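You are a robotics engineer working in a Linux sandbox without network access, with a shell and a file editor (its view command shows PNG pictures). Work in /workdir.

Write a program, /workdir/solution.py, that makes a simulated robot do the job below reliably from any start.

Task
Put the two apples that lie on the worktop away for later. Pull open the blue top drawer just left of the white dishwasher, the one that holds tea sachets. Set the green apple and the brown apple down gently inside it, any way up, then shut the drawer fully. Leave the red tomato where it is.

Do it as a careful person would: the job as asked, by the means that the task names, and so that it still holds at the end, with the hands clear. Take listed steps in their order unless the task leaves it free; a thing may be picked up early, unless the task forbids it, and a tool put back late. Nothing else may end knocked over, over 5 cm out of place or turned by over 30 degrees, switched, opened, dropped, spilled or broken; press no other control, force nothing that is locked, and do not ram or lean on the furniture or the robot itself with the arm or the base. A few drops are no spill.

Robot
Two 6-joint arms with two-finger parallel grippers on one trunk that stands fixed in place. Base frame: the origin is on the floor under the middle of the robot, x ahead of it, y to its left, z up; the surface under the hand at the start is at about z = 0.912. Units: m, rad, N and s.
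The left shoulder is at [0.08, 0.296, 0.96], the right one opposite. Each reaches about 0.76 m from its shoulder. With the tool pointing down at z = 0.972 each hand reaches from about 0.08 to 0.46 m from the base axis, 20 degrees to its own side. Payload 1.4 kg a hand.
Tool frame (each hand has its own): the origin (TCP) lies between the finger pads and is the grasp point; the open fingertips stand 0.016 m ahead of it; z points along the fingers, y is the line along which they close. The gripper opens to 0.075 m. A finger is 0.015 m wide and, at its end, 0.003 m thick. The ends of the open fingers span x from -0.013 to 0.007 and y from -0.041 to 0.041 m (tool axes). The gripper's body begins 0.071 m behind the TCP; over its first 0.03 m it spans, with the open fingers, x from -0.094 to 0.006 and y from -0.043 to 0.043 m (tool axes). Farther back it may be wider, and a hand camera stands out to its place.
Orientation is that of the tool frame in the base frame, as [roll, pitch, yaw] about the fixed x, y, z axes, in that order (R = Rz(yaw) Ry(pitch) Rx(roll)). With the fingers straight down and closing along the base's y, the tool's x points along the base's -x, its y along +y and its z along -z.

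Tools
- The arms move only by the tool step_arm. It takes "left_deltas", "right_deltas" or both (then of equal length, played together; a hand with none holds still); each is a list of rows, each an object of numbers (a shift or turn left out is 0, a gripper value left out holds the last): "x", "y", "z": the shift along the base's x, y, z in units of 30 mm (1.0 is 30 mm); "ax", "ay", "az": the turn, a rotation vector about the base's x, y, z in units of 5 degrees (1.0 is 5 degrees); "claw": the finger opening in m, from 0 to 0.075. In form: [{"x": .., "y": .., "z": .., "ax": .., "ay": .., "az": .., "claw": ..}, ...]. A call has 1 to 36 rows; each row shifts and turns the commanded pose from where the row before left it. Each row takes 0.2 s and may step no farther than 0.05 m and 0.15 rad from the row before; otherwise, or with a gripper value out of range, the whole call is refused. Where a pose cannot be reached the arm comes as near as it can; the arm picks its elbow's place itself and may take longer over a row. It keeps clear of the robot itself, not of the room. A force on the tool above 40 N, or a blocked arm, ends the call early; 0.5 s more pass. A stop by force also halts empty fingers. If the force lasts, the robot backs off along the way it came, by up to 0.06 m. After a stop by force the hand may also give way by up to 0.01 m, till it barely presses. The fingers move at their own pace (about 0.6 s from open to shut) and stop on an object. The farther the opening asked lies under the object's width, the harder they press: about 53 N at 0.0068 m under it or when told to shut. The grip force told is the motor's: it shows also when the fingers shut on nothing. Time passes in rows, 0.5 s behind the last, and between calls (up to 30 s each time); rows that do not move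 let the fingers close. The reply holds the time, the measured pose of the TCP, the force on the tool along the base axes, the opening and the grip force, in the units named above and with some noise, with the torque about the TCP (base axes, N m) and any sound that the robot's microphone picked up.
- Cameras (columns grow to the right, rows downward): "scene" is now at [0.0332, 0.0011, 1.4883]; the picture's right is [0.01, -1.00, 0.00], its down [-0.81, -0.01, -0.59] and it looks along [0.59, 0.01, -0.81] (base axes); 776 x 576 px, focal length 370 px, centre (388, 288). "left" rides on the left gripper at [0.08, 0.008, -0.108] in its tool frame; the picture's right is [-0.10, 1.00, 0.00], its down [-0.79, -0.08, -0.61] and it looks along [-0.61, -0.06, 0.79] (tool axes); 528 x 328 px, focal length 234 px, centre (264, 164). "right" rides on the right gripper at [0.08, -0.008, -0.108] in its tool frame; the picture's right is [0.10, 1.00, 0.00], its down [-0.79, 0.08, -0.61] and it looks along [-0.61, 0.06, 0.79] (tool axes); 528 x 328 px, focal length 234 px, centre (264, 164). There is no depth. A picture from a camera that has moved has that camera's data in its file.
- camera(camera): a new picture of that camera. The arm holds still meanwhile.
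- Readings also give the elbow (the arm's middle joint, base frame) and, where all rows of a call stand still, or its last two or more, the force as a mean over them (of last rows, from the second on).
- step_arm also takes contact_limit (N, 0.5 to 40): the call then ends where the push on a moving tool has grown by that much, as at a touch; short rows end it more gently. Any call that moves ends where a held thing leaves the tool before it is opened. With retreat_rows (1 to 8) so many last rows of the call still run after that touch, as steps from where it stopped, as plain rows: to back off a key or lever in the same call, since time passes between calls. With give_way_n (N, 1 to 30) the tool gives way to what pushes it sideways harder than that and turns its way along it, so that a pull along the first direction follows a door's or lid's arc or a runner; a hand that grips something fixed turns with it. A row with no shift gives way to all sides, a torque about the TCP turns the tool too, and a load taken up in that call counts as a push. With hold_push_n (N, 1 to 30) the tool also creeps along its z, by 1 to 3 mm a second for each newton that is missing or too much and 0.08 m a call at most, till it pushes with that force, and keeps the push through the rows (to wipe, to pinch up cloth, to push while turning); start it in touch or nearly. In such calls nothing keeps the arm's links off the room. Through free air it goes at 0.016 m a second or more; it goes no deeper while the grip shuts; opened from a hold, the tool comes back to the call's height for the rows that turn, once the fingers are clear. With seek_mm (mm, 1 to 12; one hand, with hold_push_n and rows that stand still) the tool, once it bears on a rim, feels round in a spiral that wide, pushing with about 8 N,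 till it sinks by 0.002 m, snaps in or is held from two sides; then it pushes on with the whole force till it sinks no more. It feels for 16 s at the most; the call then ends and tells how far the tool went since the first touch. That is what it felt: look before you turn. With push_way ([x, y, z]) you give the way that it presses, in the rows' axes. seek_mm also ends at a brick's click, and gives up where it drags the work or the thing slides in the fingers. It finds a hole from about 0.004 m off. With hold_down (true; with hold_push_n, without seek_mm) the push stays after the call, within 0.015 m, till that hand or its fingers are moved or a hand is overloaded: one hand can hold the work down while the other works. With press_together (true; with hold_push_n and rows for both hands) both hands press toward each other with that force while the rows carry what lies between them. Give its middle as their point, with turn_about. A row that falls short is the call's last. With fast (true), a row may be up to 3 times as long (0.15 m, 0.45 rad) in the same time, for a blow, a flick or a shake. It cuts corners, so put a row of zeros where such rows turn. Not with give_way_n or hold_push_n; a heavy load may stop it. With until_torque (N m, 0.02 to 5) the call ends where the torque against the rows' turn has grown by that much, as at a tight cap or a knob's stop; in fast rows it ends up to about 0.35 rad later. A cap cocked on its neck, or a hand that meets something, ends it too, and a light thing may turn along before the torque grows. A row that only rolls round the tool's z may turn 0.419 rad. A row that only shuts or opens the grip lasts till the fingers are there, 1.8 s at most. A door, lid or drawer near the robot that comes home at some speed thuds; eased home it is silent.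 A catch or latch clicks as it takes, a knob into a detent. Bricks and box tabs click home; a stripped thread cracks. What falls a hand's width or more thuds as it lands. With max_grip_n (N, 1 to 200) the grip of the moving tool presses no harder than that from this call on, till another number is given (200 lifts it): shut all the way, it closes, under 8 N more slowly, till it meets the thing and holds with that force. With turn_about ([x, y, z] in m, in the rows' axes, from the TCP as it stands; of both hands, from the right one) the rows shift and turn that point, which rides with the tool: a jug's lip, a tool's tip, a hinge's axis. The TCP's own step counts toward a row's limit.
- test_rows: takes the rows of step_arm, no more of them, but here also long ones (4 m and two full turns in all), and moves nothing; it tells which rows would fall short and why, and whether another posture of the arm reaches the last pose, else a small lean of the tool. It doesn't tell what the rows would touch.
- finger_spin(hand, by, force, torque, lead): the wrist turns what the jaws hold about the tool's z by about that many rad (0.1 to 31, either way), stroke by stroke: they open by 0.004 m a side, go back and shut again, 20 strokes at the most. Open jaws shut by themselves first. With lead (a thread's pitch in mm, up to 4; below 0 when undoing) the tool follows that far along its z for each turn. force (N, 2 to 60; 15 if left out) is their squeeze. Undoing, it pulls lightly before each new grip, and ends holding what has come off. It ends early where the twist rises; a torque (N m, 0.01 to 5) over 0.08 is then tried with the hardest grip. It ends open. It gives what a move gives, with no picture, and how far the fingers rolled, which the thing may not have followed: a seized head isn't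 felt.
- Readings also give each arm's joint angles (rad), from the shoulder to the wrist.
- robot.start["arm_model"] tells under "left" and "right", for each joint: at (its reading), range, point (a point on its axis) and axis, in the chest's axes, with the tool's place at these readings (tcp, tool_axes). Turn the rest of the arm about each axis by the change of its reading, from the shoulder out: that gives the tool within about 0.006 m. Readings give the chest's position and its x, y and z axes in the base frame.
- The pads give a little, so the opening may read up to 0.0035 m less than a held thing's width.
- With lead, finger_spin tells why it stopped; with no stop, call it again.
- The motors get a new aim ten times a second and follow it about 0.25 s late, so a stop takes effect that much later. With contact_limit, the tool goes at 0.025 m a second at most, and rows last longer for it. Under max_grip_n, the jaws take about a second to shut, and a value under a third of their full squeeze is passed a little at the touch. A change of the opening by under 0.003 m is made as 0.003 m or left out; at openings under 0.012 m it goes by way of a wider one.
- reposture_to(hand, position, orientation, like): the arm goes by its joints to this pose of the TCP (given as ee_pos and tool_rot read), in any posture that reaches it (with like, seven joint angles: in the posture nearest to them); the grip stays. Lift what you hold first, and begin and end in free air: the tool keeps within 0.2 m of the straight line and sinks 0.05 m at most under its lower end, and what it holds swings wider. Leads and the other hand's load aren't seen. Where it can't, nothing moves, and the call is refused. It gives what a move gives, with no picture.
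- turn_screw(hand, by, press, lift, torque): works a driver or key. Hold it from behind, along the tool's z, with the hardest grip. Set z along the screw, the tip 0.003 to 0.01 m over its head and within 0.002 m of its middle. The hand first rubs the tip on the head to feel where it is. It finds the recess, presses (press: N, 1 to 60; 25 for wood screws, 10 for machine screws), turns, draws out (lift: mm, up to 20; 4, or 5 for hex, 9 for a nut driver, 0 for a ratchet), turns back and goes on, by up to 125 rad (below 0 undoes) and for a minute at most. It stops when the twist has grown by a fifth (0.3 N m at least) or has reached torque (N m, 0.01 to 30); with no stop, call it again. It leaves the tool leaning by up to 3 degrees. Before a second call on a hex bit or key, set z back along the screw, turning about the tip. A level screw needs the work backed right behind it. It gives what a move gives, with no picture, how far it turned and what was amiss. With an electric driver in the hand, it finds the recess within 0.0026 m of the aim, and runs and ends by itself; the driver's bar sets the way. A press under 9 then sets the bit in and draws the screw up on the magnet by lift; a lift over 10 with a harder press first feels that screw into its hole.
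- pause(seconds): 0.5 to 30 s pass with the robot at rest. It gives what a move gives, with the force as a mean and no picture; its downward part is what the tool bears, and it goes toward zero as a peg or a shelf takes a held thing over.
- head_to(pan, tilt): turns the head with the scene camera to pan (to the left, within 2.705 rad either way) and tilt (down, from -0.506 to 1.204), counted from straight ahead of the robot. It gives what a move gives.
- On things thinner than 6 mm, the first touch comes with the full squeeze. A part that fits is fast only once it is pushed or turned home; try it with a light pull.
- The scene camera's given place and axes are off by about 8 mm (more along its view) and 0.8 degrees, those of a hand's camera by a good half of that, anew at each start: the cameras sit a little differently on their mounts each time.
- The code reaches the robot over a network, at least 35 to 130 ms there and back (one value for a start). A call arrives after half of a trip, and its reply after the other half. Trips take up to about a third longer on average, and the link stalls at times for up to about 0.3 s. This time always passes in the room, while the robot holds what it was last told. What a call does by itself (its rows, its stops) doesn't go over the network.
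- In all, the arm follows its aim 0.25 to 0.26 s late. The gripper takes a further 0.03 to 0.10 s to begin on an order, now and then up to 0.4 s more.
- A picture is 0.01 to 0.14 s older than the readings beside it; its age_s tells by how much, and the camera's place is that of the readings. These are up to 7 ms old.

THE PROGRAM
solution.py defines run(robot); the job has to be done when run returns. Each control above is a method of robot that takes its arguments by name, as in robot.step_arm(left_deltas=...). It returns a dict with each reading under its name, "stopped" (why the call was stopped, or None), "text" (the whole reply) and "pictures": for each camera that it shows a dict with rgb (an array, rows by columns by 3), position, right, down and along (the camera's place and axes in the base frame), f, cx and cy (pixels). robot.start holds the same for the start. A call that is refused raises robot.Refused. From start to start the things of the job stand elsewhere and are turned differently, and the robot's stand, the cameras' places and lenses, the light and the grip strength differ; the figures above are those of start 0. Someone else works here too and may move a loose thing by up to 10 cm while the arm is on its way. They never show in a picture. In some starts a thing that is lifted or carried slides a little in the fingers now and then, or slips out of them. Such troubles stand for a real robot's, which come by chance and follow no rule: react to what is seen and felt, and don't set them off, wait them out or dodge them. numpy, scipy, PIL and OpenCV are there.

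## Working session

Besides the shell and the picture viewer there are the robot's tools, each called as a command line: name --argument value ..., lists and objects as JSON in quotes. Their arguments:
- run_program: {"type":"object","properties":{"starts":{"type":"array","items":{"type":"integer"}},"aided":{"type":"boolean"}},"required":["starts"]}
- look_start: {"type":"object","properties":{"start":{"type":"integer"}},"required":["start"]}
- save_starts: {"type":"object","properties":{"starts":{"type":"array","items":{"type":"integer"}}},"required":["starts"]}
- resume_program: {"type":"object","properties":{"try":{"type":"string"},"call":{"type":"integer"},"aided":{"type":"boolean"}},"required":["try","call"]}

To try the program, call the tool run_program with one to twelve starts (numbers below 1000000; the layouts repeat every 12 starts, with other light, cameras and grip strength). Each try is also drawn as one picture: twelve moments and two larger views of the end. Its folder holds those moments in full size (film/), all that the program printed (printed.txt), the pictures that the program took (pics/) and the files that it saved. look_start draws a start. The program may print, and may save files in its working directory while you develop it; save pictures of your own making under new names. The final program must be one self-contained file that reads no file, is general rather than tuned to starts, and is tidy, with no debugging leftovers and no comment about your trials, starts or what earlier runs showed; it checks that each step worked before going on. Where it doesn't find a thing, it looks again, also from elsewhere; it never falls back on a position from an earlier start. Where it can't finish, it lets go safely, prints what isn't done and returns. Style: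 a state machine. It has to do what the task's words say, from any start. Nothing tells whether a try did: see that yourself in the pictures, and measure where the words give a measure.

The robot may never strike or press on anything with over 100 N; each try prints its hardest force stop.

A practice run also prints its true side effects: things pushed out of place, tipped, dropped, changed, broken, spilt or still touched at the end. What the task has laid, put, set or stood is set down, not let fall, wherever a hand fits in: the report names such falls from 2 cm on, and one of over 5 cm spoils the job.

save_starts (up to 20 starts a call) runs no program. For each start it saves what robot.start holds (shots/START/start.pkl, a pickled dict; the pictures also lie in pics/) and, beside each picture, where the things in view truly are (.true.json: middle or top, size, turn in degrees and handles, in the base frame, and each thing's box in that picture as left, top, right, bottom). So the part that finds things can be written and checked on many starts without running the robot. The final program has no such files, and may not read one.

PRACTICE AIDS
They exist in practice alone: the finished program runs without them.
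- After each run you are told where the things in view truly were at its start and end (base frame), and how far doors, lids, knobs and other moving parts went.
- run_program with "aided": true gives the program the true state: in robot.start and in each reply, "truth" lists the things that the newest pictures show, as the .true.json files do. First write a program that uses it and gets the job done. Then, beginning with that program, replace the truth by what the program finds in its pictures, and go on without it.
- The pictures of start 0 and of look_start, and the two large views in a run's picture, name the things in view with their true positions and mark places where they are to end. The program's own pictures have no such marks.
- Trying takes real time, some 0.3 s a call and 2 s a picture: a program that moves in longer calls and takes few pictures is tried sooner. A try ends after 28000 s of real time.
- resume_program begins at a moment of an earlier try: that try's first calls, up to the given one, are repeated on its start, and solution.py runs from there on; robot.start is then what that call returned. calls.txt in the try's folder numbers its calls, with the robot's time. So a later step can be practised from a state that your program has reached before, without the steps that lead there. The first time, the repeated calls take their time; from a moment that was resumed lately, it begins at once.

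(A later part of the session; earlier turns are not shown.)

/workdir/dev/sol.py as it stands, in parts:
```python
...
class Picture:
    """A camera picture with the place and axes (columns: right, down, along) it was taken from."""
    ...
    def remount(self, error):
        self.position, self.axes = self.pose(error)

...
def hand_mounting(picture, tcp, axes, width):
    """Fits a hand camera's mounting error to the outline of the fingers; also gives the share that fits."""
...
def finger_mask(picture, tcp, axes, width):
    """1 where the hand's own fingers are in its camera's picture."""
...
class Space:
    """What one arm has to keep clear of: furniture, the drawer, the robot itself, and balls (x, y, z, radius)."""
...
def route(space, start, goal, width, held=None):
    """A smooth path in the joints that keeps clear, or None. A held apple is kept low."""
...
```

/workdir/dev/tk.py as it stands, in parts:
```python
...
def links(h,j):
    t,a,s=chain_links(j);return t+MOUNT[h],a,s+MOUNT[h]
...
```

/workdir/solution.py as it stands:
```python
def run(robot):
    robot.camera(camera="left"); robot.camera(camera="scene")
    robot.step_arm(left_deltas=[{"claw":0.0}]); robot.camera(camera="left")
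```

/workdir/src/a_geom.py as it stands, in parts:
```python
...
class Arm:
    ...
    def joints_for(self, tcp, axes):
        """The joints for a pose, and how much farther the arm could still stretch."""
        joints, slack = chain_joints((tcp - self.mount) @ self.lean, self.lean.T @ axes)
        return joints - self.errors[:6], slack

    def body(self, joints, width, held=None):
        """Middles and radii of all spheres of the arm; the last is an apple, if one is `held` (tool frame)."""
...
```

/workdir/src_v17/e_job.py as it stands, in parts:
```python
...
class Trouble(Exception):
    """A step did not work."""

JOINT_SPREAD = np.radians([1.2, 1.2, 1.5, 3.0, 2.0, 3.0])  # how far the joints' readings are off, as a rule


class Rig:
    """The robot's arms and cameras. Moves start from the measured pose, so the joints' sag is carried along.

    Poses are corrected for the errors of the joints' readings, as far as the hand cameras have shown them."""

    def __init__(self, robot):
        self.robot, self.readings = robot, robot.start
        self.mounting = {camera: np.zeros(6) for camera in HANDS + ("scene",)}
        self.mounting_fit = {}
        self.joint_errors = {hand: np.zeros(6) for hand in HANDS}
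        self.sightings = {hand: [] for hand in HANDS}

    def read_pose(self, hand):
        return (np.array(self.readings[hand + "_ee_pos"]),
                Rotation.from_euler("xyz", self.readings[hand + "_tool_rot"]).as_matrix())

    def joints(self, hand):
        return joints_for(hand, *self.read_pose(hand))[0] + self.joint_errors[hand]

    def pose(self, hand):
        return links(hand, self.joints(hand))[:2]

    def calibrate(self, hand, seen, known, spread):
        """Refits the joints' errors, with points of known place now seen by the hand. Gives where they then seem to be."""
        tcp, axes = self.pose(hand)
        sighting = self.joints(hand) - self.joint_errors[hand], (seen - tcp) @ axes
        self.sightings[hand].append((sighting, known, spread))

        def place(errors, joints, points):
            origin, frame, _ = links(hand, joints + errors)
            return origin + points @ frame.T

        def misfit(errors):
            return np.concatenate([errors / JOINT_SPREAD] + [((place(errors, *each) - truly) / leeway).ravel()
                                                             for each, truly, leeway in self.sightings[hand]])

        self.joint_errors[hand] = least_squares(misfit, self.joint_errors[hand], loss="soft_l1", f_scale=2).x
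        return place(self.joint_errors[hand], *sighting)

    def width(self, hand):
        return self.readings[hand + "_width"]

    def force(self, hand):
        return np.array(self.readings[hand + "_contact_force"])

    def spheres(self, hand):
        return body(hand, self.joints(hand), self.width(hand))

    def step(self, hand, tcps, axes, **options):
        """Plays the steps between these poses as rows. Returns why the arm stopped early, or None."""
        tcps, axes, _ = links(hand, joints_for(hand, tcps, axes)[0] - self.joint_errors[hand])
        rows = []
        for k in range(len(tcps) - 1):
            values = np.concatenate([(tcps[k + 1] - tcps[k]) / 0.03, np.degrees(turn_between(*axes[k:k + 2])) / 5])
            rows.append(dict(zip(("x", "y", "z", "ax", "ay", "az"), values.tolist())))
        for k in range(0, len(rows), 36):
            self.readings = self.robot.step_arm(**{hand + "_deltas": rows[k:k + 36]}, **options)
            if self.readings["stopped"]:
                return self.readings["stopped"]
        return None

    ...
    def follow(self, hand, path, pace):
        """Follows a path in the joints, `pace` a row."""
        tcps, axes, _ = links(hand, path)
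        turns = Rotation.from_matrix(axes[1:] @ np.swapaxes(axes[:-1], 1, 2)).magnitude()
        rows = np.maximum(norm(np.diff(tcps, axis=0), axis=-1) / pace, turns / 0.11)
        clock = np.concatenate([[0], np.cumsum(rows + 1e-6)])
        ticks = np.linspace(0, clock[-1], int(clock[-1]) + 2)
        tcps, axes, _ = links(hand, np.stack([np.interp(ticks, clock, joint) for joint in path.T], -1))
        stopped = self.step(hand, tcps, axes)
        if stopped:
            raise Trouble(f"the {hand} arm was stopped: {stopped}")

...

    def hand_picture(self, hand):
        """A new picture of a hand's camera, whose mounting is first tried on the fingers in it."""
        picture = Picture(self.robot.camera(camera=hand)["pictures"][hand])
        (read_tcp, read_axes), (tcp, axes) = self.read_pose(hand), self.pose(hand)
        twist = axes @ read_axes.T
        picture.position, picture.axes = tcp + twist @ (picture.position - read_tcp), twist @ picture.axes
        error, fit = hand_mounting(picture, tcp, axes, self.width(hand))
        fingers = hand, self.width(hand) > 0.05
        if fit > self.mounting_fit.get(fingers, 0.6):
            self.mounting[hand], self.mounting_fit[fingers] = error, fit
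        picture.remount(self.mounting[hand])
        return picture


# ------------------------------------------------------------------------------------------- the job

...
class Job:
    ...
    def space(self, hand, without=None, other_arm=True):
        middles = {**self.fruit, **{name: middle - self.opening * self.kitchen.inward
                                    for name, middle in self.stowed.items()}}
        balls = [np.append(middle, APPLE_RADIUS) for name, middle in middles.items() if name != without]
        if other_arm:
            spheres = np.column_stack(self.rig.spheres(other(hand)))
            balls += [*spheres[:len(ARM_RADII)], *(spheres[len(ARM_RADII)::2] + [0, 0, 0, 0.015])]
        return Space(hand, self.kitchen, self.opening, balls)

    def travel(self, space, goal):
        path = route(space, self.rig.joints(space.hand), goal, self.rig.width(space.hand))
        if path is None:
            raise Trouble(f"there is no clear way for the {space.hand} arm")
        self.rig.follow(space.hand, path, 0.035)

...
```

```bash
cd /workdir; cat src/d_plan.py; cat dev/hooks.py dev/sm.py dev/tk.py dev/av.py dev/hv.py; ls runs | tail -40
```

```text
# ------------------------------------------------------------------------------------------ planning

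HELD = np.array([-0.005, 0.0, -0.002])  # where an apple's middle is held, in the tool frame
BAR_WIDTH, BAR_OPEN = 0.009, 0.028  # the fingers' opening on the handle, and round it
BAR_DEPTH = 0.003  # how far behind the TCP the handle is held
AMPLE = 0.06  # clearances are not told apart beyond this
HANDLE_STAND_OFF, HANDLE_BACK_OFF = 0.095, 0.04
FAIR_PULL, FULL_PULL = 0.21, 0.28


class Space:
    """What one arm has to keep clear of: furniture, the drawer, the robot itself, and balls (x, y, z, radius)."""

    def __init__(self, arm, kitchen, opening, balls):
        self.arm, self.kitchen = arm, kitchen
        self.boxes = {**FURNITURE, **({} if opening is None else drawer_boxes(opening))}
        self.balls = np.array(balls, np.float32).reshape(-1, 4)

    def clearance(self, joints, width, held=None, resting=False):
        """The arm's least distance from anything. If `resting`, the fingertips may come near what lies under them."""
        middles, radii = self.arm.body(joints, width, held)
        middles, radii = middles.astype(np.float32), radii.astype(np.float32)
        tips = np.concatenate([0 * ARM_RADII, hand_spheres(width)[:, 2] > -0.03, [] if held is None else [1]])
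        least = np.full(middles.shape[:-1], AMPLE, np.float32)
        for points, boxes in ((self.kitchen.from_base(middles).astype(np.float32), self.boxes),
                              (middles, dict(enumerate(TRUNK)))):
            low, high = points.reshape(-1, 3).min(0) - 2 * AMPLE, points.reshape(-1, 3).max(0) + 2 * AMPLE
            for name, box in boxes.items():
                if (low < box[1::2]).all() and (high > box[::2]).all():
                    leave = 0.04 * tips if resting and name in ("worktop", "floor") else 0
                    least = np.minimum(least, box_distance(points, box) - radii + leave)
        for ball in self.balls:
            if (low < ball[:3]).all() and (high > ball[:3]).all():
                least = np.minimum(least, norm(middles - ball[:3], axis=-1) - radii - ball[3])
        for root, radius in ((self.arm.mount - 0.04 * UP, 0.05), (middles[..., :1, :], 0.04),
                             (middles[..., 1:2, :], 0.04)):
            own = norm(middles[..., 9:, :] - root, axis=-1) - radii[9:] - radius
            least[..., 9:] = np.minimum(least[..., 9:], own)
        return least.min(-1)

    def merit(self, tcp, axes, backs, width, spare=0.004, **options):
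        """For each pose, how far the hand may be off, there and at each of `backs` from it, before the arm touches
        something or has less than `spare` left to stretch.

        Cramped joints count a little against a pose; out of reach it has minus infinity."""
        solved = [self.arm.joints_for(tcp + back, axes) for back in backs]
        room = np.min([joint_room(joints) for joints, _ in solved], 0)
        slack = np.min([slack for _, slack in solved], 0)
        reached = (room > 0.07) & (slack > 0.004)
        merit = np.full(reached.shape, -np.inf)
        if reached.any():
            merit[reached] = np.min([self.clearance(joints[reached], width, **options) for joints, _ in solved], 0)
        return np.minimum(np.minimum(merit, slack - spare), 0.04) - 0.03 * np.maximum(0.25 - room, 0)


def route(space, start, goal, width, held=None):
    """A smooth path in the joints that keeps clear, or None. A held apple is kept low."""
    random = np.random.default_rng(0)
    count = int(np.clip(abs(goal - start).max() / 0.05, 16, 50))
    along = np.linspace(0, 1, count)[:, None]
    waves = np.sin(np.pi * along * [1, 2, 3])
    ends = space.clearance(np.array([start, goal]), width, held)
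    needed = np.minimum(0.012, np.minimum(ends[0] + 0.1 * along[:, 0], ends[1] + 0.1 * along[::-1, 0]) - 0.004)
    wanted = 0.05 if held is None else 0.03
    for boldness in (0.15, 0.4, 0.8):
        mean, spread = np.zeros((3, 6)), boldness * np.array([[1.0], [0.5], [0.25]]) * np.ones(6)
        for _ in range(8):
            bends = mean + spread * random.standard_normal((70, 3, 6))
            bends[0] = mean
            paths = start + along * (goal - start) + waves @ bends
            clear = space.clearance(paths, width, held)
            tcp = space.arm.pose(paths)[0]
            room = np.minimum(joint_room(paths), paths[..., 2] - 0.45)
            cramped = np.maximum(min(0.1, room[0, 0], room[0, -1]) - room, 0).max(1)
            short = np.maximum(needed - clear, 0).max(1)
            cost = (norm(np.diff(paths, axis=1), axis=-1).sum(1) * 0.2 + norm(np.diff(tcp, axis=1), axis=-1).sum(1)
                    + 2000 * (np.maximum(wanted - clear, 0) ** 2).mean(1) + 100 * short + 20 * cramped)
            if held is not None:
                cost += 10 * np.maximum(tcp[..., 2] - WORKTOP - 0.065, 0).mean(1)
            order = cost.argsort()
            best = order[0]
            if best == 0 and clear[0].min() >= min(wanted, ends.min()) and cramped[0] == 0:
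                break
            mean, spread = bends[best], 0.5 * spread + 0.4 * bends[order[:8]].std(0)
        if short[best] == 0 and cramped[best] < 0.03:
            return paths[best]
    return None


def rest_joints(space, joints, eye, watched):
    """A posture near `joints`, well clear of everything, that hides the watched points least from the eye."""
    swivel, shoulder, elbow, pitch = grid(np.arange(-1.8, 1.81, 0.2), [-0.9, -0.6, -0.3, 0.0],
                                          [1.4, 1.8, 2.2], [2.2, 2.6, 3.0])
    postures = np.stack([swivel, shoulder, elbow, pitch - shoulder - elbow, 0 * swivel, 0 * swivel], -1)
    postures = np.vstack([joints, postures[joint_room(postures) > 0.15]])
    middles, radii = space.arm.body(postures, OPEN)
    hidden = np.array([screened(eye, watched, each, radii + 0.02).mean() for each in middles])
    cost = 10 * hidden + 60 * (AMPLE - space.clearance(postures, OPEN)) + 0.1 * norm(postures - joints, axis=-1)
    return postures[cost.argmin()]


def handle_grips(kitchen, tilt, slant, side):
    """Tool axes for a grip on the bar: tilted down about the bar, slanted along it, camera to one side."""
    ahead = np.cos(tilt)[:, None] * kitchen.inward - np.sin(tilt)[:, None] * UP
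    closing = (np.sin(tilt)[:, None] * kitchen.inward + np.cos(tilt)[:, None] * UP) * side[:, None]
    fingers = np.cos(slant)[:, None] * ahead + np.sin(slant)[:, None] * kitchen.leftward
    return np.stack([np.cross(closing, fingers), closing, fingers], -1)


def clear_of_front(kitchen, tilt, slant, side, width):
    """Whether fingers round the handle keep off the drawer's front, but for their tips, if turned a little too far."""
    spheres = hand_spheres(width)
    spheres = spheres[spheres[:, 2] < -0.02]
    axes = handle_grips(kitchen, tilt + 0.04, slant + 0.06 * side, side)
    middles = HANDLE + (spheres[:, :3] + [0, 0, BAR_DEPTH]) @ np.swapaxes(axes, -1, -2) @ kitchen.axes
    return (box_distance(middles, drawer_boxes(0)["front"]) > spheres[:, 3]).all(-1)


class Pull:
    """How far one hand can pull the drawer, where it holds the bar, and how its wrist turns on the way."""

    def __init__(self, space):
        kitchen = space.kitchen
        options = np.array(grid(degrees(20, 75, 5), degrees(-35, 40, 5), [1, -1], [-0.024, -0.018, -0.012, 0.012]))
        tilt, slant, side, shift = options[:, clear_of_front(kitchen, *options[:3], BAR_WIDTH)]
        axes, holds = handle_grips(kitchen, tilt, slant, side), HANDLE + bar_points(shift)
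        openings = np.arange(0, FULL_PULL + 0.001, 0.01)
        change = np.hypot(tilt - tilt[:, None], slant - slant[:, None])
        same = (side == side[:, None]) & (shift == shift[:, None])
        turning = np.where(same & (change < 0.1), 0.3 * change, np.inf)
        askance = 1 - np.cos(tilt) * np.cos(0.45 - side * slant)
        total, sources, ends = None, [], []
        for opening in openings:
            tcp = kitchen.to_base(holds) - opening * kitchen.inward + BAR_DEPTH * axes[..., 2]
            merit = space.merit(tcp, axes, [0], BAR_WIDTH)
            cost = np.where(merit > 0.012, 15 * (0.04 - merit) ** 2, np.inf)
            back = HANDLE_STAND_OFF if total is None else HANDLE_BACK_OFF
            free = space.merit(tcp, axes, [0, -back * axes[..., 2]], BAR_OPEN)
            free = np.where(free > 0.008, 0.04 - free, np.inf)
            if total is None:
                total = cost + free + np.where(clear_of_front(kitchen, tilt, slant, side, BAR_OPEN), 0.05 * askance, np.inf)
            else:
                sources.append((total + turning).argmin(1))
                total = (total + turning).min(1) + cost
            ends.append(total + free - 4 * opening - 6 * min(opening, FAIR_PULL))
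        last, grip = np.unravel_index(np.argmin(ends), np.shape(ends))
        grips = [grip]
        for source in sources[:last][::-1]:
            grips.insert(0, source[grips[0]])
        self.hand, self.kitchen, self.hold, self.length = space.arm.hand, kitchen, holds[grip], openings[last]
        self.openings, self.tilts, self.slants, self.side = openings[:last + 1], tilt[grips], slant[grips], side[grip]

    def pose(self, opening):
        """The TCP and the tool axes of the hand on the handle."""
        tilt, slant = (np.interp([opening], self.openings, angles) for angles in (self.tilts, self.slants))
        axes = handle_grips(self.kitchen, tilt, slant, np.array([self.side]))[0]
        return self.kitchen.to_base(self.hold - [opening, 0, 0]) + BAR_DEPTH * axes[:, 2], axes


def apple_grips(arm, middle):
    """Tool axes worth trying for a grip on an apple there: the fingers close nearly level."""
    bearing = np.arctan2(*(middle - arm.mount)[1::-1])
    heading, dip, roll = grid(degrees(-45, 45, 15), degrees(10, 85, 5), degrees(-105, 105, 15))
    axes = tool_axes(bearing + heading, dip, roll)
    return axes[abs(axes[:, 2, 1]) < 0.22]


def lifting_way(axes):
    """The way a hand leaves a place and comes to it with an apple: up, and a little back."""
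    return unit(UP - 0.3 * axes[..., 2] * [1, 1, 0])


def hover_length(middle):
    """How far back along the lifting way an apple from there is at its carrying height."""
    return max(0.035, WORKTOP + APPLE_MIDDLE - middle[2])


def stand_offs(axes):
    """Where the hand stops to look on its way to an apple, counted from where it grips."""
    return [0.015 * UP - 0.085 * axes[..., 2], -0.045 * axes[..., 2], -0.022 * axes[..., 2]]


def pick_merits(space, middle, axes=None):
    axes = apple_grips(space.arm, middle) if axes is None else axes
    backs = stand_offs(axes)[:2] + [0, 0.035 * lifting_way(axes)]
    return axes, space.merit(middle - axes @ HELD, axes, backs, OPEN, spare=0.012, resting=True)


def put_merits(space, middle, held=HELD):
    axes = apple_grips(space.arm, middle)
    backs = [part * hover_length(middle) * lifting_way(axes) for part in (0, 0.3, 1)]
    return axes, space.merit(middle - axes @ held, axes, backs, OPEN, held=held, resting=True)


def tilt_between(first, second):
    """By how much an apple taken with each of the first tool axes is tilted at each of the second."""
    return np.arccos(np.clip(first[:, 2] @ second[:, 2].T, -1, 1))


def drawer_spot(space, opening, last):
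    """The best place for an apple in the drawer and its merit; unless it is the last, room is left for another."""
    d, l = grid(np.arange(INSIDE_FRONT - opening + 0.05, -0.02, 0.02), np.arange(-0.06, 0.061, 0.02))
    spots = space.kitchen.to_base(np.stack([d, l, INSIDE_FLOOR + APPLE_MIDDLE + 0 * d], -1))
    if not len(spots):
        return None, -np.inf
    merits = np.array([put_merits(space, spot)[1].max() for spot in spots])
    if last:
        return spots[merits.argmax()], merits.max()
    apart = norm(spots - spots[:, None], axis=-1)
    pairs = np.minimum(np.minimum(merits, merits[:, None]), apart - 2 * APPLE_RADIUS - 0.015)
    first, second = np.unravel_index((pairs + 0.1 * (merits + merits[:, None])).argmax(), pairs.shape)
    farther = max(first, second, key=lambda k: norm(spots[k] - space.arm.mount))
    return spots[farther], pairs[first, second]


def relay_spot(giver, taker):
    """The best place on the worktop for one hand to leave an apple for the other, and its merit."""
    d, l = grid([0.06, 0.08, 0.11, 0.15], np.arange(-0.6, -0.05, 0.03))
    spots = giver.kitchen.to_base(np.stack([d, l, WORKTOP + APPLE_MIDDLE + 0 * d], -1))
    merits = np.array([min(put_merits(giver, spot)[1].max(), pick_merits(taker, spot)[1].max()) for spot in spots])
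    best = (merits + 0.1 * np.minimum(d, 0.11)).argmax()
    return spots[best], merits[best]


# ======================= development logging (not part of the final program) =======================
import pickle as _pickle, time as _time, sys as _sys, traceback as _tb
np.set_printoptions(precision=4, suppress=True, linewidth=200)
_LOG = open("log.txt", "w"); _PICS = []; _JOB = [None]
_print = print
def _say(*a): _print(" ".join(map(str, a)).replace("np.float64", "").replace("np.float32", "").replace("array", ""), file=_LOG, flush=True)
def print(*a): _print(*a); _say("PRINT", *a)
class _Spy:
    def __init__(s, r): s.r = r; s.start = r.start; s.Refused = r.Refused; s.n = 0; s.last = r.start
    def __getattr__(s, name):
        f = getattr(s.r, name)
        def call(**kw):
            out = f(**kw); s.n += 1; j = _JOB[0]; k = j.kitchen
            fr = _sys._getframe(1); names = []
            while fr and len(names) < 3:
                if fr.f_locals.get("self") is j: names.append(fr.f_code.co_name)
                fr = fr.f_back
            tag = f"{s.n} {'<'.join(names[:-1] if names[-1:]==['run'] else names)}"
            if name == "camera":
                tr = {t["name"]: t for t in out.get("truth", [])}
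                _PICS.append(dict(n=s.n, tag=tag, camera=kw["camera"], shot=out["pictures"][kw["camera"]], truth=tr, readings={a: b for a, b in s.last.items() if a not in ("pictures", "truth")},
                                  kitchen=k and (k.origin, k.heading), mounting=dict(j.rig.mounting), opening=j.opening, fruit=dict(j.fruit), offset=np.array(j.handle_offset), errors=dict(j.rig.joint_errors)))
                _say(tag, "camera", kw["camera"], k and [(n[:6], k.from_base(np.array(t["centre"])).round(3).tolist()) for n, t in tr.items() if "apple" in n or n == "toaster drawer"])
            else:
                for h in HANDS:
                    rows = kw.get(h + "_deltas")
                    if rows:
                        d = np.array([[r.get(a, 0) for a in "xyz"] for r in rows]).sum(0) * 0.03
                        p = np.array(out[h + "_ee_pos"]); dp = p - s.last[h + "_ee_pos"]
                        p = links(h, joints_for(h, p, Rotation.from_euler("xyz", out[h + "_tool_rot"]).as_matrix())[0] + j.rig.joint_errors[h])[0]
                        _say(tag, f"t{out['t']:.0f}", h[0], len(rows), "at", k.from_base(p), "cmd", (d @ k.axes * 1000).round(1), "got", (dp @ k.axes * 1000).round(1), "F", (np.array(out[h + "_contact_force"]) @ k.axes).round(0),
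                             "w", out[h + "_width"], out[h + "_grip_force"], {a: b for a, b in kw.items() if "deltas" not in a} or "", out["stopped"] or "", out.get("sound") or "")
                if name != "test_rows": s.last = out
            return out
        return call
def _watch(name, show):
    f = globals()[name]
    def g(*a, **kw):
        t = _time.process_time(); out = f(*a, **kw); _say("   ", name, show(out, *a), f"{_time.process_time() - t:.1f}s"); return out
    globals()[name] = g
_kb = lambda v: None if v is None else _JOB[0].kitchen.from_base(v)
_watch("find_kitchen", lambda o, *a: (o[0].origin, np.degrees(o[0].heading), o[2]))
_watch("hand_mounting", lambda o, *a: (o[0][:3] * 1000, o[1]))
_watch("fruit_on_worktop", lambda o, *a: {n: _kb(v) for n, v in o.items()})
_watch("apple_near", lambda o, *a: (_kb(o), None if o is None else (o - _JOB[0].rig.pose(_JOB[0].hand)[0]) @ _JOB[0].rig.pose(_JOB[0].hand)[1], getattr(apple_near, "score", "")))
_watch("front_seen", lambda o, *a: (None if o is None else ((o[0] @ a[2][1] * 1000).round(1), np.degrees(o[1] @ a[2][1]).round(1)), front_seen.score))
_cal = Rig.calibrate
def _calibrate(rig, hand, seen, known, spread):
    out = _cal(rig, hand, seen, known, spread); m = lambda v: (np.reshape(v - known, (-1, 3)).mean(0) @ _JOB[0].kitchen.axes * 1000).round()
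    _say("    calibrate", hand, m(seen), "->", m(out), np.degrees(rig.joint_errors[hand]).round(1), spread); return out
Rig.calibrate = _calibrate
_watch("drawer_gap", lambda o, *a: (o, getattr(drawer_gap, "score", "")))
_watch("apples_in_drawer", lambda o, *a: ({n: _kb(v) for n, v in o.items()}, getattr(apples_in_drawer, "score", "")))
_watch("drawer_opening", lambda o, *a: (o, _JOB[0].opening))
_watch("drawer_spot", lambda o, *a: (a[0].hand, _kb(o[0]), round(o[1], 3)))
_watch("relay_spot", lambda o, *a: (a[0].hand, _kb(o[0]), round(o[1], 3)))
_watch("route", lambda o, *a: None if o is None else (o[-1].round(2), round(float(a[0].clearance(o, *a[3:]).min()), 3)))
def run(robot):
    job = _JOB[0] = Job(_Spy(robot))
    try:
        job.run()
    except Exception:
        _say(_tb.format_exc()); print(_tb.format_exc()[-600:])
    finally:
        _pickle.dump(_PICS, open("pics.pkl", "wb"))
import sys,glob,re
for d in sorted(glob.glob(f'/workdir/runs/{sys.argv[1]}*'),key=lambda d:(d[:17],int(d.split('start')[-1]))):
    L=open(d+'/log.txt').read().split('\n');print('==',d.split('/')[-1],len(L))
    last=None;prev=''
    for i,l in enumerate(L):
        if l.startswith('PRINT') or 'Traceback' in l: print('  ',i+1,l[6:150])
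        m=re.match(r'\d+ (\S+) t\d+ (.) \d+ at \[(.*?)\] cmd .*F \[(.*?)\] w (\S+)',l)
        if m:
            F=[float(x) for x in m[4].split()]
            if sum(x*x for x in F)>24**2 and 'push_drawer' not in l: print('   big F',i+1,l[:140])
            if m[1].startswith('lower_and') and float(m[5])>0.07: print('   released',m[2],m[3],'w',prev)
            if 'max_grip_n\': 200' in l: print('   bar',m[3],m[5])
            prev=m[5]
        if 'look camera' in l:
            t=re.findall(r"\('(\w+)', (\[.*?\])\)",l);t=' '.join(a[0]+b for a,b in t)
            if t!=last: print('     ',t)
            last=t
from sol import *
from util import room,truth,pickle,mont,loadpic
import time,glob,sys
np.set_printoptions(precision=4,suppress=True,linewidth=170)
def K(s):
    o,R=room(s);return Kitchen(o[0],o[1],np.arctan2(R[1,0],R[0,0]))
def pose(r,h): return np.array(r[h+'_ee_pos']),Rotation.from_euler('xyz',r[h+'_tool_rot']).as_matrix()
def mk(r,shot):
    p=Picture(shot);b=[body(h,joints_for(h,*pose(r,h))[0],OPEN) for h in HANDS]
    p.screen=(np.vstack([x[0] for x in b]),np.concatenate([x[1] for x in b]));return p
def sets():
    for s in (24,25,26,29,30,34):
        st,L=pickle.load(open(f'../runs/007_start{s}/log.pkl','rb'))
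        yield s,[mk(st,st['pictures']['scene'])]+[mk(r,c['pictures']['scene']) for r,c in L]
    for s in range(20):
        st=pickle.load(open(f'../shots/{s}/start.pkl','rb'));yield s,[mk(st,st['pictures']['scene'])]
def draw(p,k,err):
    im=cv2.resize((255*(p.rgb/255)**0.7).astype('u1'),None,fx=1,fy=1)
    for pts,a,r in edge_points(k):
        for u,s in zip(p.project(pts,err),p.shows(pts)):
            if s: cv2.circle(im,tuple(np.round(u).astype(int)),1,(255,0,255),-1)
    return im

def links(h,j):
    t,a,s=chain_links(j);return t+MOUNT[h],a,s+MOUNT[h]
def joints_for(h,p,a): return Arm(h).joints_for(p,a)
def body(h,j,w): return Arm(h).body(j,w)
if __name__=='__main__':
  for s,P in sets():
    t=time.time();r=rough_kitchen(P);t1=time.time();k,err,sh=find_kitchen(P);T=K(s)
    print(s,'rough',T.from_base(r.origin)[:2],round(np.degrees(r.heading-T.heading),1),'fine',T.from_base(k.origin)[:2],round(np.degrees(k.heading-T.heading),2),'err',(err[:3]*1000).round(),np.degrees(err[3:]).round(2),round(sh,2),round(t1-t,1),round(time.time()-t1,1))
    if s==29: mont([draw(p,k,err) for p in P[1:]],'m1.png',3,620)
from hv import *
P=pickle.load(open(f'../runs/{sys.argv[1]}/pics.pkl','rb'));ims=[]
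for e in P:
    if e['camera']=='scene' or str(e['n']) not in sys.argv[2:]: continue
    p,hp=handpic(e)
    im=cv2.resize((255*(np.asarray(e['shot']['rgb'])/255)**0.8).astype('u1'),None,fx=1.5,fy=1.5,interpolation=cv2.INTER_CUBIC)
    ims.append(im)
mont(ims,'m1.png',3,520)
from lp import *
def drawfront(p,k,handle,o,closing,col):
    marks,_=front_marks(np.sign(closing[2])*closing@k.axes)
    pts=np.vstack([bar_points(np.linspace(-0.055,0.055,23)),marks.mean(0)[26:]])
    sh,tu=(np.zeros(3),np.zeros(3)) if o is None else o
    return p.project(handle+sh+pts@k.axes.T@turn(tu).T),col
def handpic(e):
    r=e['readings'];h=e['camera'];p=Picture(e['shot']);rt,ra=pose(r,h)
    t,a,_=links(h,joints_for(h,rt,ra)[0]+e['errors'][h]);tw=a@ra.T
    p.position,p.axes=t+tw@(p.position-rt),tw@p.axes
    err,fit=hand_mounting(p,t,a,r[h+'_width']);p.remount(err if fit>0.6 else e['mounting'][h])
    return p,(t,a,r[h+'_width'])
if __name__=='__main__':
    P=pickle.load(open(f'../runs/{sys.argv[1]}/pics.pkl','rb'));ims=[]
    for e in P:
        if 'sight_handle' not in e['tag'] or (len(sys.argv)>2 and str(e['n']) not in sys.argv[2:]): continue
        k=Kitchen(*e['kitchen'][0][:2],e['kitchen'][1]);p,hp=handpic(e);ex=k.to_base(HANDLE-[e['opening'],0,0])
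        o=front_seen(p,k,hp,ex);print(e['n'],front_seen.score,o and (k.axes.T@o[0]*1000).round())
        im=cv2.resize((255*(np.asarray(e['shot']['rgb'])/255)**0.6).astype('u1'),None,fx=2,fy=2,interpolation=cv2.INTER_CUBIC)
        for U,c in (drawfront(p,k,ex,None,hp[1][:,1],(255,255,0)),drawfront(p,k,ex,o,hp[1][:,1],(255,0,255))):
            for u in U: cv2.circle(im,tuple(np.round(u*2+.5).astype(int)),2,c,-1)
        ims.append(im)
    mont(ims,'m1.png',2,800)
004_start0
005_start0
006_start0
007_start24
007_start25
007_start26
007_start29
007_start30
007_start34
008_start0
009_start11
009_start2
009_start5
009_start6
010_start5
011_start5
012_start1
012_start3
012_start4
012_start7
012_start8
012_start9
013_start1
014_start1
015_start1
016_start1
016_start10
016_start6
016_start7
017_start1
017_start10
017_start2
017_start6
017_start7
018_start10
019_start2
020_start2
021_start1
022_start6
023_start6
```

```bash
cd /workdir; cat src_v17/[a-e]_*.py > solution.py; python3 - <<'EOF'
import re
p='/workdir/src/e_job.py';s=open(p).read()
def rep(a,b,n=1):
    global s
    assert s.count(a)==n,(a,s.count(a))
    s=s.replace(a,b)
a=s.index('JOINT_SPREAD =');b=s.index('    def width(self, hand):')
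s=s[:a]+'''class Rig:
    """The robot's arms and cameras. Moves start from the measured pose, so the joints' sag is carried along.

    Poses are corrected for the arms' errors, as far as the hand cameras have shown them."""

    def __init__(self, robot):
        self.robot, self.readings = robot, robot.start
        self.arms = {hand: Arm(hand, USUAL_ERRORS) for hand in HANDS}
        self.sightings = {hand: {} for hand in HANDS}
        self.mounting = {camera: np.zeros(6) for camera in HANDS + ("scene",)}
        self.mounting_fit = dict.fromkeys(HANDS, 0.0)
        for hand in HANDS:
            self.hand_picture(hand, robot.start)

    def read_pose(self, hand):
        return (np.array(self.readings[hand + "_ee_pos"]),
                Rotation.from_euler("xyz", self.readings[hand + "_tool_rot"]).as_matrix())

    def joints(self, hand):
        return Arm(hand).joints_for(*self.read_pose(hand))[0]

    def pose(self, hand):
        return self.arms[hand].pose(self.joints(hand))

    def calibrate(self, hand, landmark, seen, known, spread):
        """Refits an arm's errors to the latest sighting of each landmark: points `seen` that are `known` within
        `spread`. Gives where these points then seem to be."""
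        tcp, axes = self.pose(hand)
        sighting = self.joints(hand), (seen - tcp) @ axes
        self.sightings[hand][landmark] = sighting, known, spread

        def place(errors, joints, points):
            origin, frame = Arm(hand, errors).pose(joints)
            return origin + points @ frame.T

        def misfit(errors):
            off = [((place(errors, *each) - truly) / leeway).ravel()
                   for each, truly, leeway in self.sightings[hand].values()]
            return np.concatenate([(errors - USUAL_ERRORS) / ERROR_SPREAD] + off)

        errors = least_squares(misfit, self.arms[hand].errors, x_scale=ERROR_SPREAD, loss="soft_l1", f_scale=2).x
        self.arms[hand] = Arm(hand, errors)
        return place(errors, *sighting)

'''+s[b:]
rep('return body(hand, self.joints(hand), self.width(hand))','return self.arms[hand].body(self.joints(hand), self.width(hand))')
rep('tcps, axes, _ = links(hand, joints_for(hand, tcps, axes)[0] - self.joint_errors[hand])','tcps, axes = Arm(hand).pose(self.arms[hand].joints_for(tcps, axes)[0])')
rep('tcps, axes, _ = links(hand, path)','tcps, axes = self.arms[hand].pose(path)')
rep('tcps, axes, _ = links(hand, np.stack([np.interp(ticks, clock, joint) for joint in path.T], -1))','tcps, axes = self.arms[hand].pose(np.stack([np.interp(ticks, clock, joint) for joint in path.T], -1))')
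a=s.index('    def hand_picture(self, hand):');b=s.index('# ------------------------------------------------------------------------------------------- the job')
s=s[:a]+'''    def hand_picture(self, hand, reply=None):
        """A picture of a hand's camera. Its mounting is first tried on the fingers, which tell most when wide open."""
        picture = Picture((reply or self.robot.camera(camera=hand))["pictures"][hand])
        (read_tcp, read_axes), (tcp, axes) = self.read_pose(hand), self.pose(hand)
        twist = axes @ read_axes.T
        picture.position, picture.axes = tcp + twist @ (picture.position - read_tcp), twist @ picture.axes
        error, share = hand_mounting(picture, tcp, axes, self.width(hand))
        fit = share - 0.25 * (self.width(hand) < OPEN - 0.005)
        if share > 0.6 and fit > self.mounting_fit[hand]:
            self.mounting[hand], self.mounting_fit[hand] = error, fit
        picture.remount(self.mounting[hand])
        picture.fingers = finger_mask(picture, tcp, axes, self.width(hand))
        return picture


'''+s[b:]
rep('return Space(hand, self.kitchen, self.opening, balls)','return Space(self.rig.arms[hand], self.kitchen, self.opening, balls)')
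rep('''        path = route(space, self.rig.joints(space.hand), goal, self.rig.width(space.hand))
        if path is None:
            raise Trouble(f"there is no clear way for the {space.hand} arm")
        self.rig.follow(space.hand, path, 0.035)''','''        hand = space.arm.hand
        path = route(space, self.rig.joints(hand), goal, self.rig.width(hand))
        if path is None:
            raise Trouble(f"there is no clear way for the {hand} arm")
        self.rig.follow(hand, path, 0.035)''')
open(p,'w').write(s)
EOF
cat dev/lp.py; ls dev; ls runs/018_start10 runs/022_start6; cat dev/flex.py
```

```text
from tk import *
def load(run):
    out=[]
    for e in pickle.load(open(glob.glob(f'/workdir/runs/{run}*/pics.pkl')[0] if '/' not in run else run,'rb')):
        if e['kitchen'] is None: continue
        e['k']=Kitchen(*e['kitchen'][0][:2],e['kitchen'][1]);out.append(e)
    for e in out:
        p=mk(e['readings'],e['shot']) if e['camera']=='scene' else Picture(e['shot'])
        e['raw']=Picture(e['shot']);p.remount(out[-1]['mounting'][e['camera']]);e['p']=p
    return out
def show(p,scale=1,gamma=0.6,pts=(),crop=None):
    im=cv2.resize((255*(p.rgb/255)**gamma).astype('u1'),None,fx=scale,fy=scale,interpolation=cv2.INTER_CUBIC)
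    for i,P in enumerate(pts):
        for u in np.reshape(P,(-1,2)): cv2.circle(im,tuple(((u+.5)*scale).round().astype(int)),1,[(255,0,255),(0,255,255),(255,255,0)][i%3],-1)
    if crop is not None:
        u,r=crop;u=(np.array(u)*scale).astype(int);r=int(r*scale);im=np.pad(im,((r,r),(r,r),(0,0)))[u[1]:u[1]+2*r,u[0]:u[0]+2*r]
    return np.ascontiguousarray(im)
av.py
avg.py
bs.py
build.sh
e.py
fitedges.py
flex.py
fx.py
fx2.py
fx3.py
hf.py
hm.py
hooks.py
hp.pkl
hp.py
hv.py
jo.py
keep_dev1.py
kin.py
lp.py
m1.png
m2.png
m7.png
mk.sh
mont.py
sfm.pkl
sfm.py
sm.py
sol.py
t.py
t10.py
t11.py
t12.py
t13.py
t14.py
t2.py
t3.py
t4.py
t5.py
t6.py
t7.py
t8.py
t9.py
tk.py
touch.py
util.py
v.py
x.py
xbase.py
runs/018_start10:
calls.txt
film
film.png
flex.pkl
pics
printed.txt
solution.py

runs/022_start6:
calls.txt
film
film.png
flex.pkl
pics
printed.txt
solution.py


def run(robot):
    import pickle
    rig = Rig(robot); hand = "left" if 0.05 < rig.width("left") < 0.07 else "right"
    k = Kitchen(*KK)
    sph = np.column_stack(rig.spheres(other(hand)))
    space = Space(hand, k, 0.3, [*sph[:13], *(sph[13::2] + [0, 0, 0, 0.015])])
    space.boxes["fruit"] = (0.0, 0.6, -0.8, 0.0, 0.9, 1.0)
    rig.shift(hand, 0.09 * UP)
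    rnd = np.random.default_rng(1); out = []
    q = rnd.uniform([-1.2, -0.2, 0.6, -1.3, -1.0, -1.8], [1.4, 1.4, 2.6, 1.4, 1.0, 1.8], (6000, 6))
    t, a, _ = links(hand, q)
    q = q[(t[:, 2] < 1.2) & (a[:, 2, 2] < 0.1) & (abs(joints_for(hand, t, a)[0] - q).max(1) < 0.01)]
    q = q[space.clearance(q, OPEN, HELD_BALL) > 0.055][:44]
    q = list(q)
    while q:
        j = rig.joints(hand); g = q.pop(int(np.argmin([norm(x - j) for x in q])))
        p = route(space, j, g, OPEN)
        if p is None: continue
        try: rig.follow(hand, p, 0.035)
        except Trouble as e: print(e); break
        r = robot.camera(camera=hand)
        out.append(({a: b for a, b in rig.readings.items() if a not in ("pictures", "truth")}, p[-1] - p[-3], r["truth"], r["pictures"][hand]))
        if rig.width(hand) < 0.05: break
    pickle.dump((hand, out), open("flex.pkl", "wb")); print(len(out))
```

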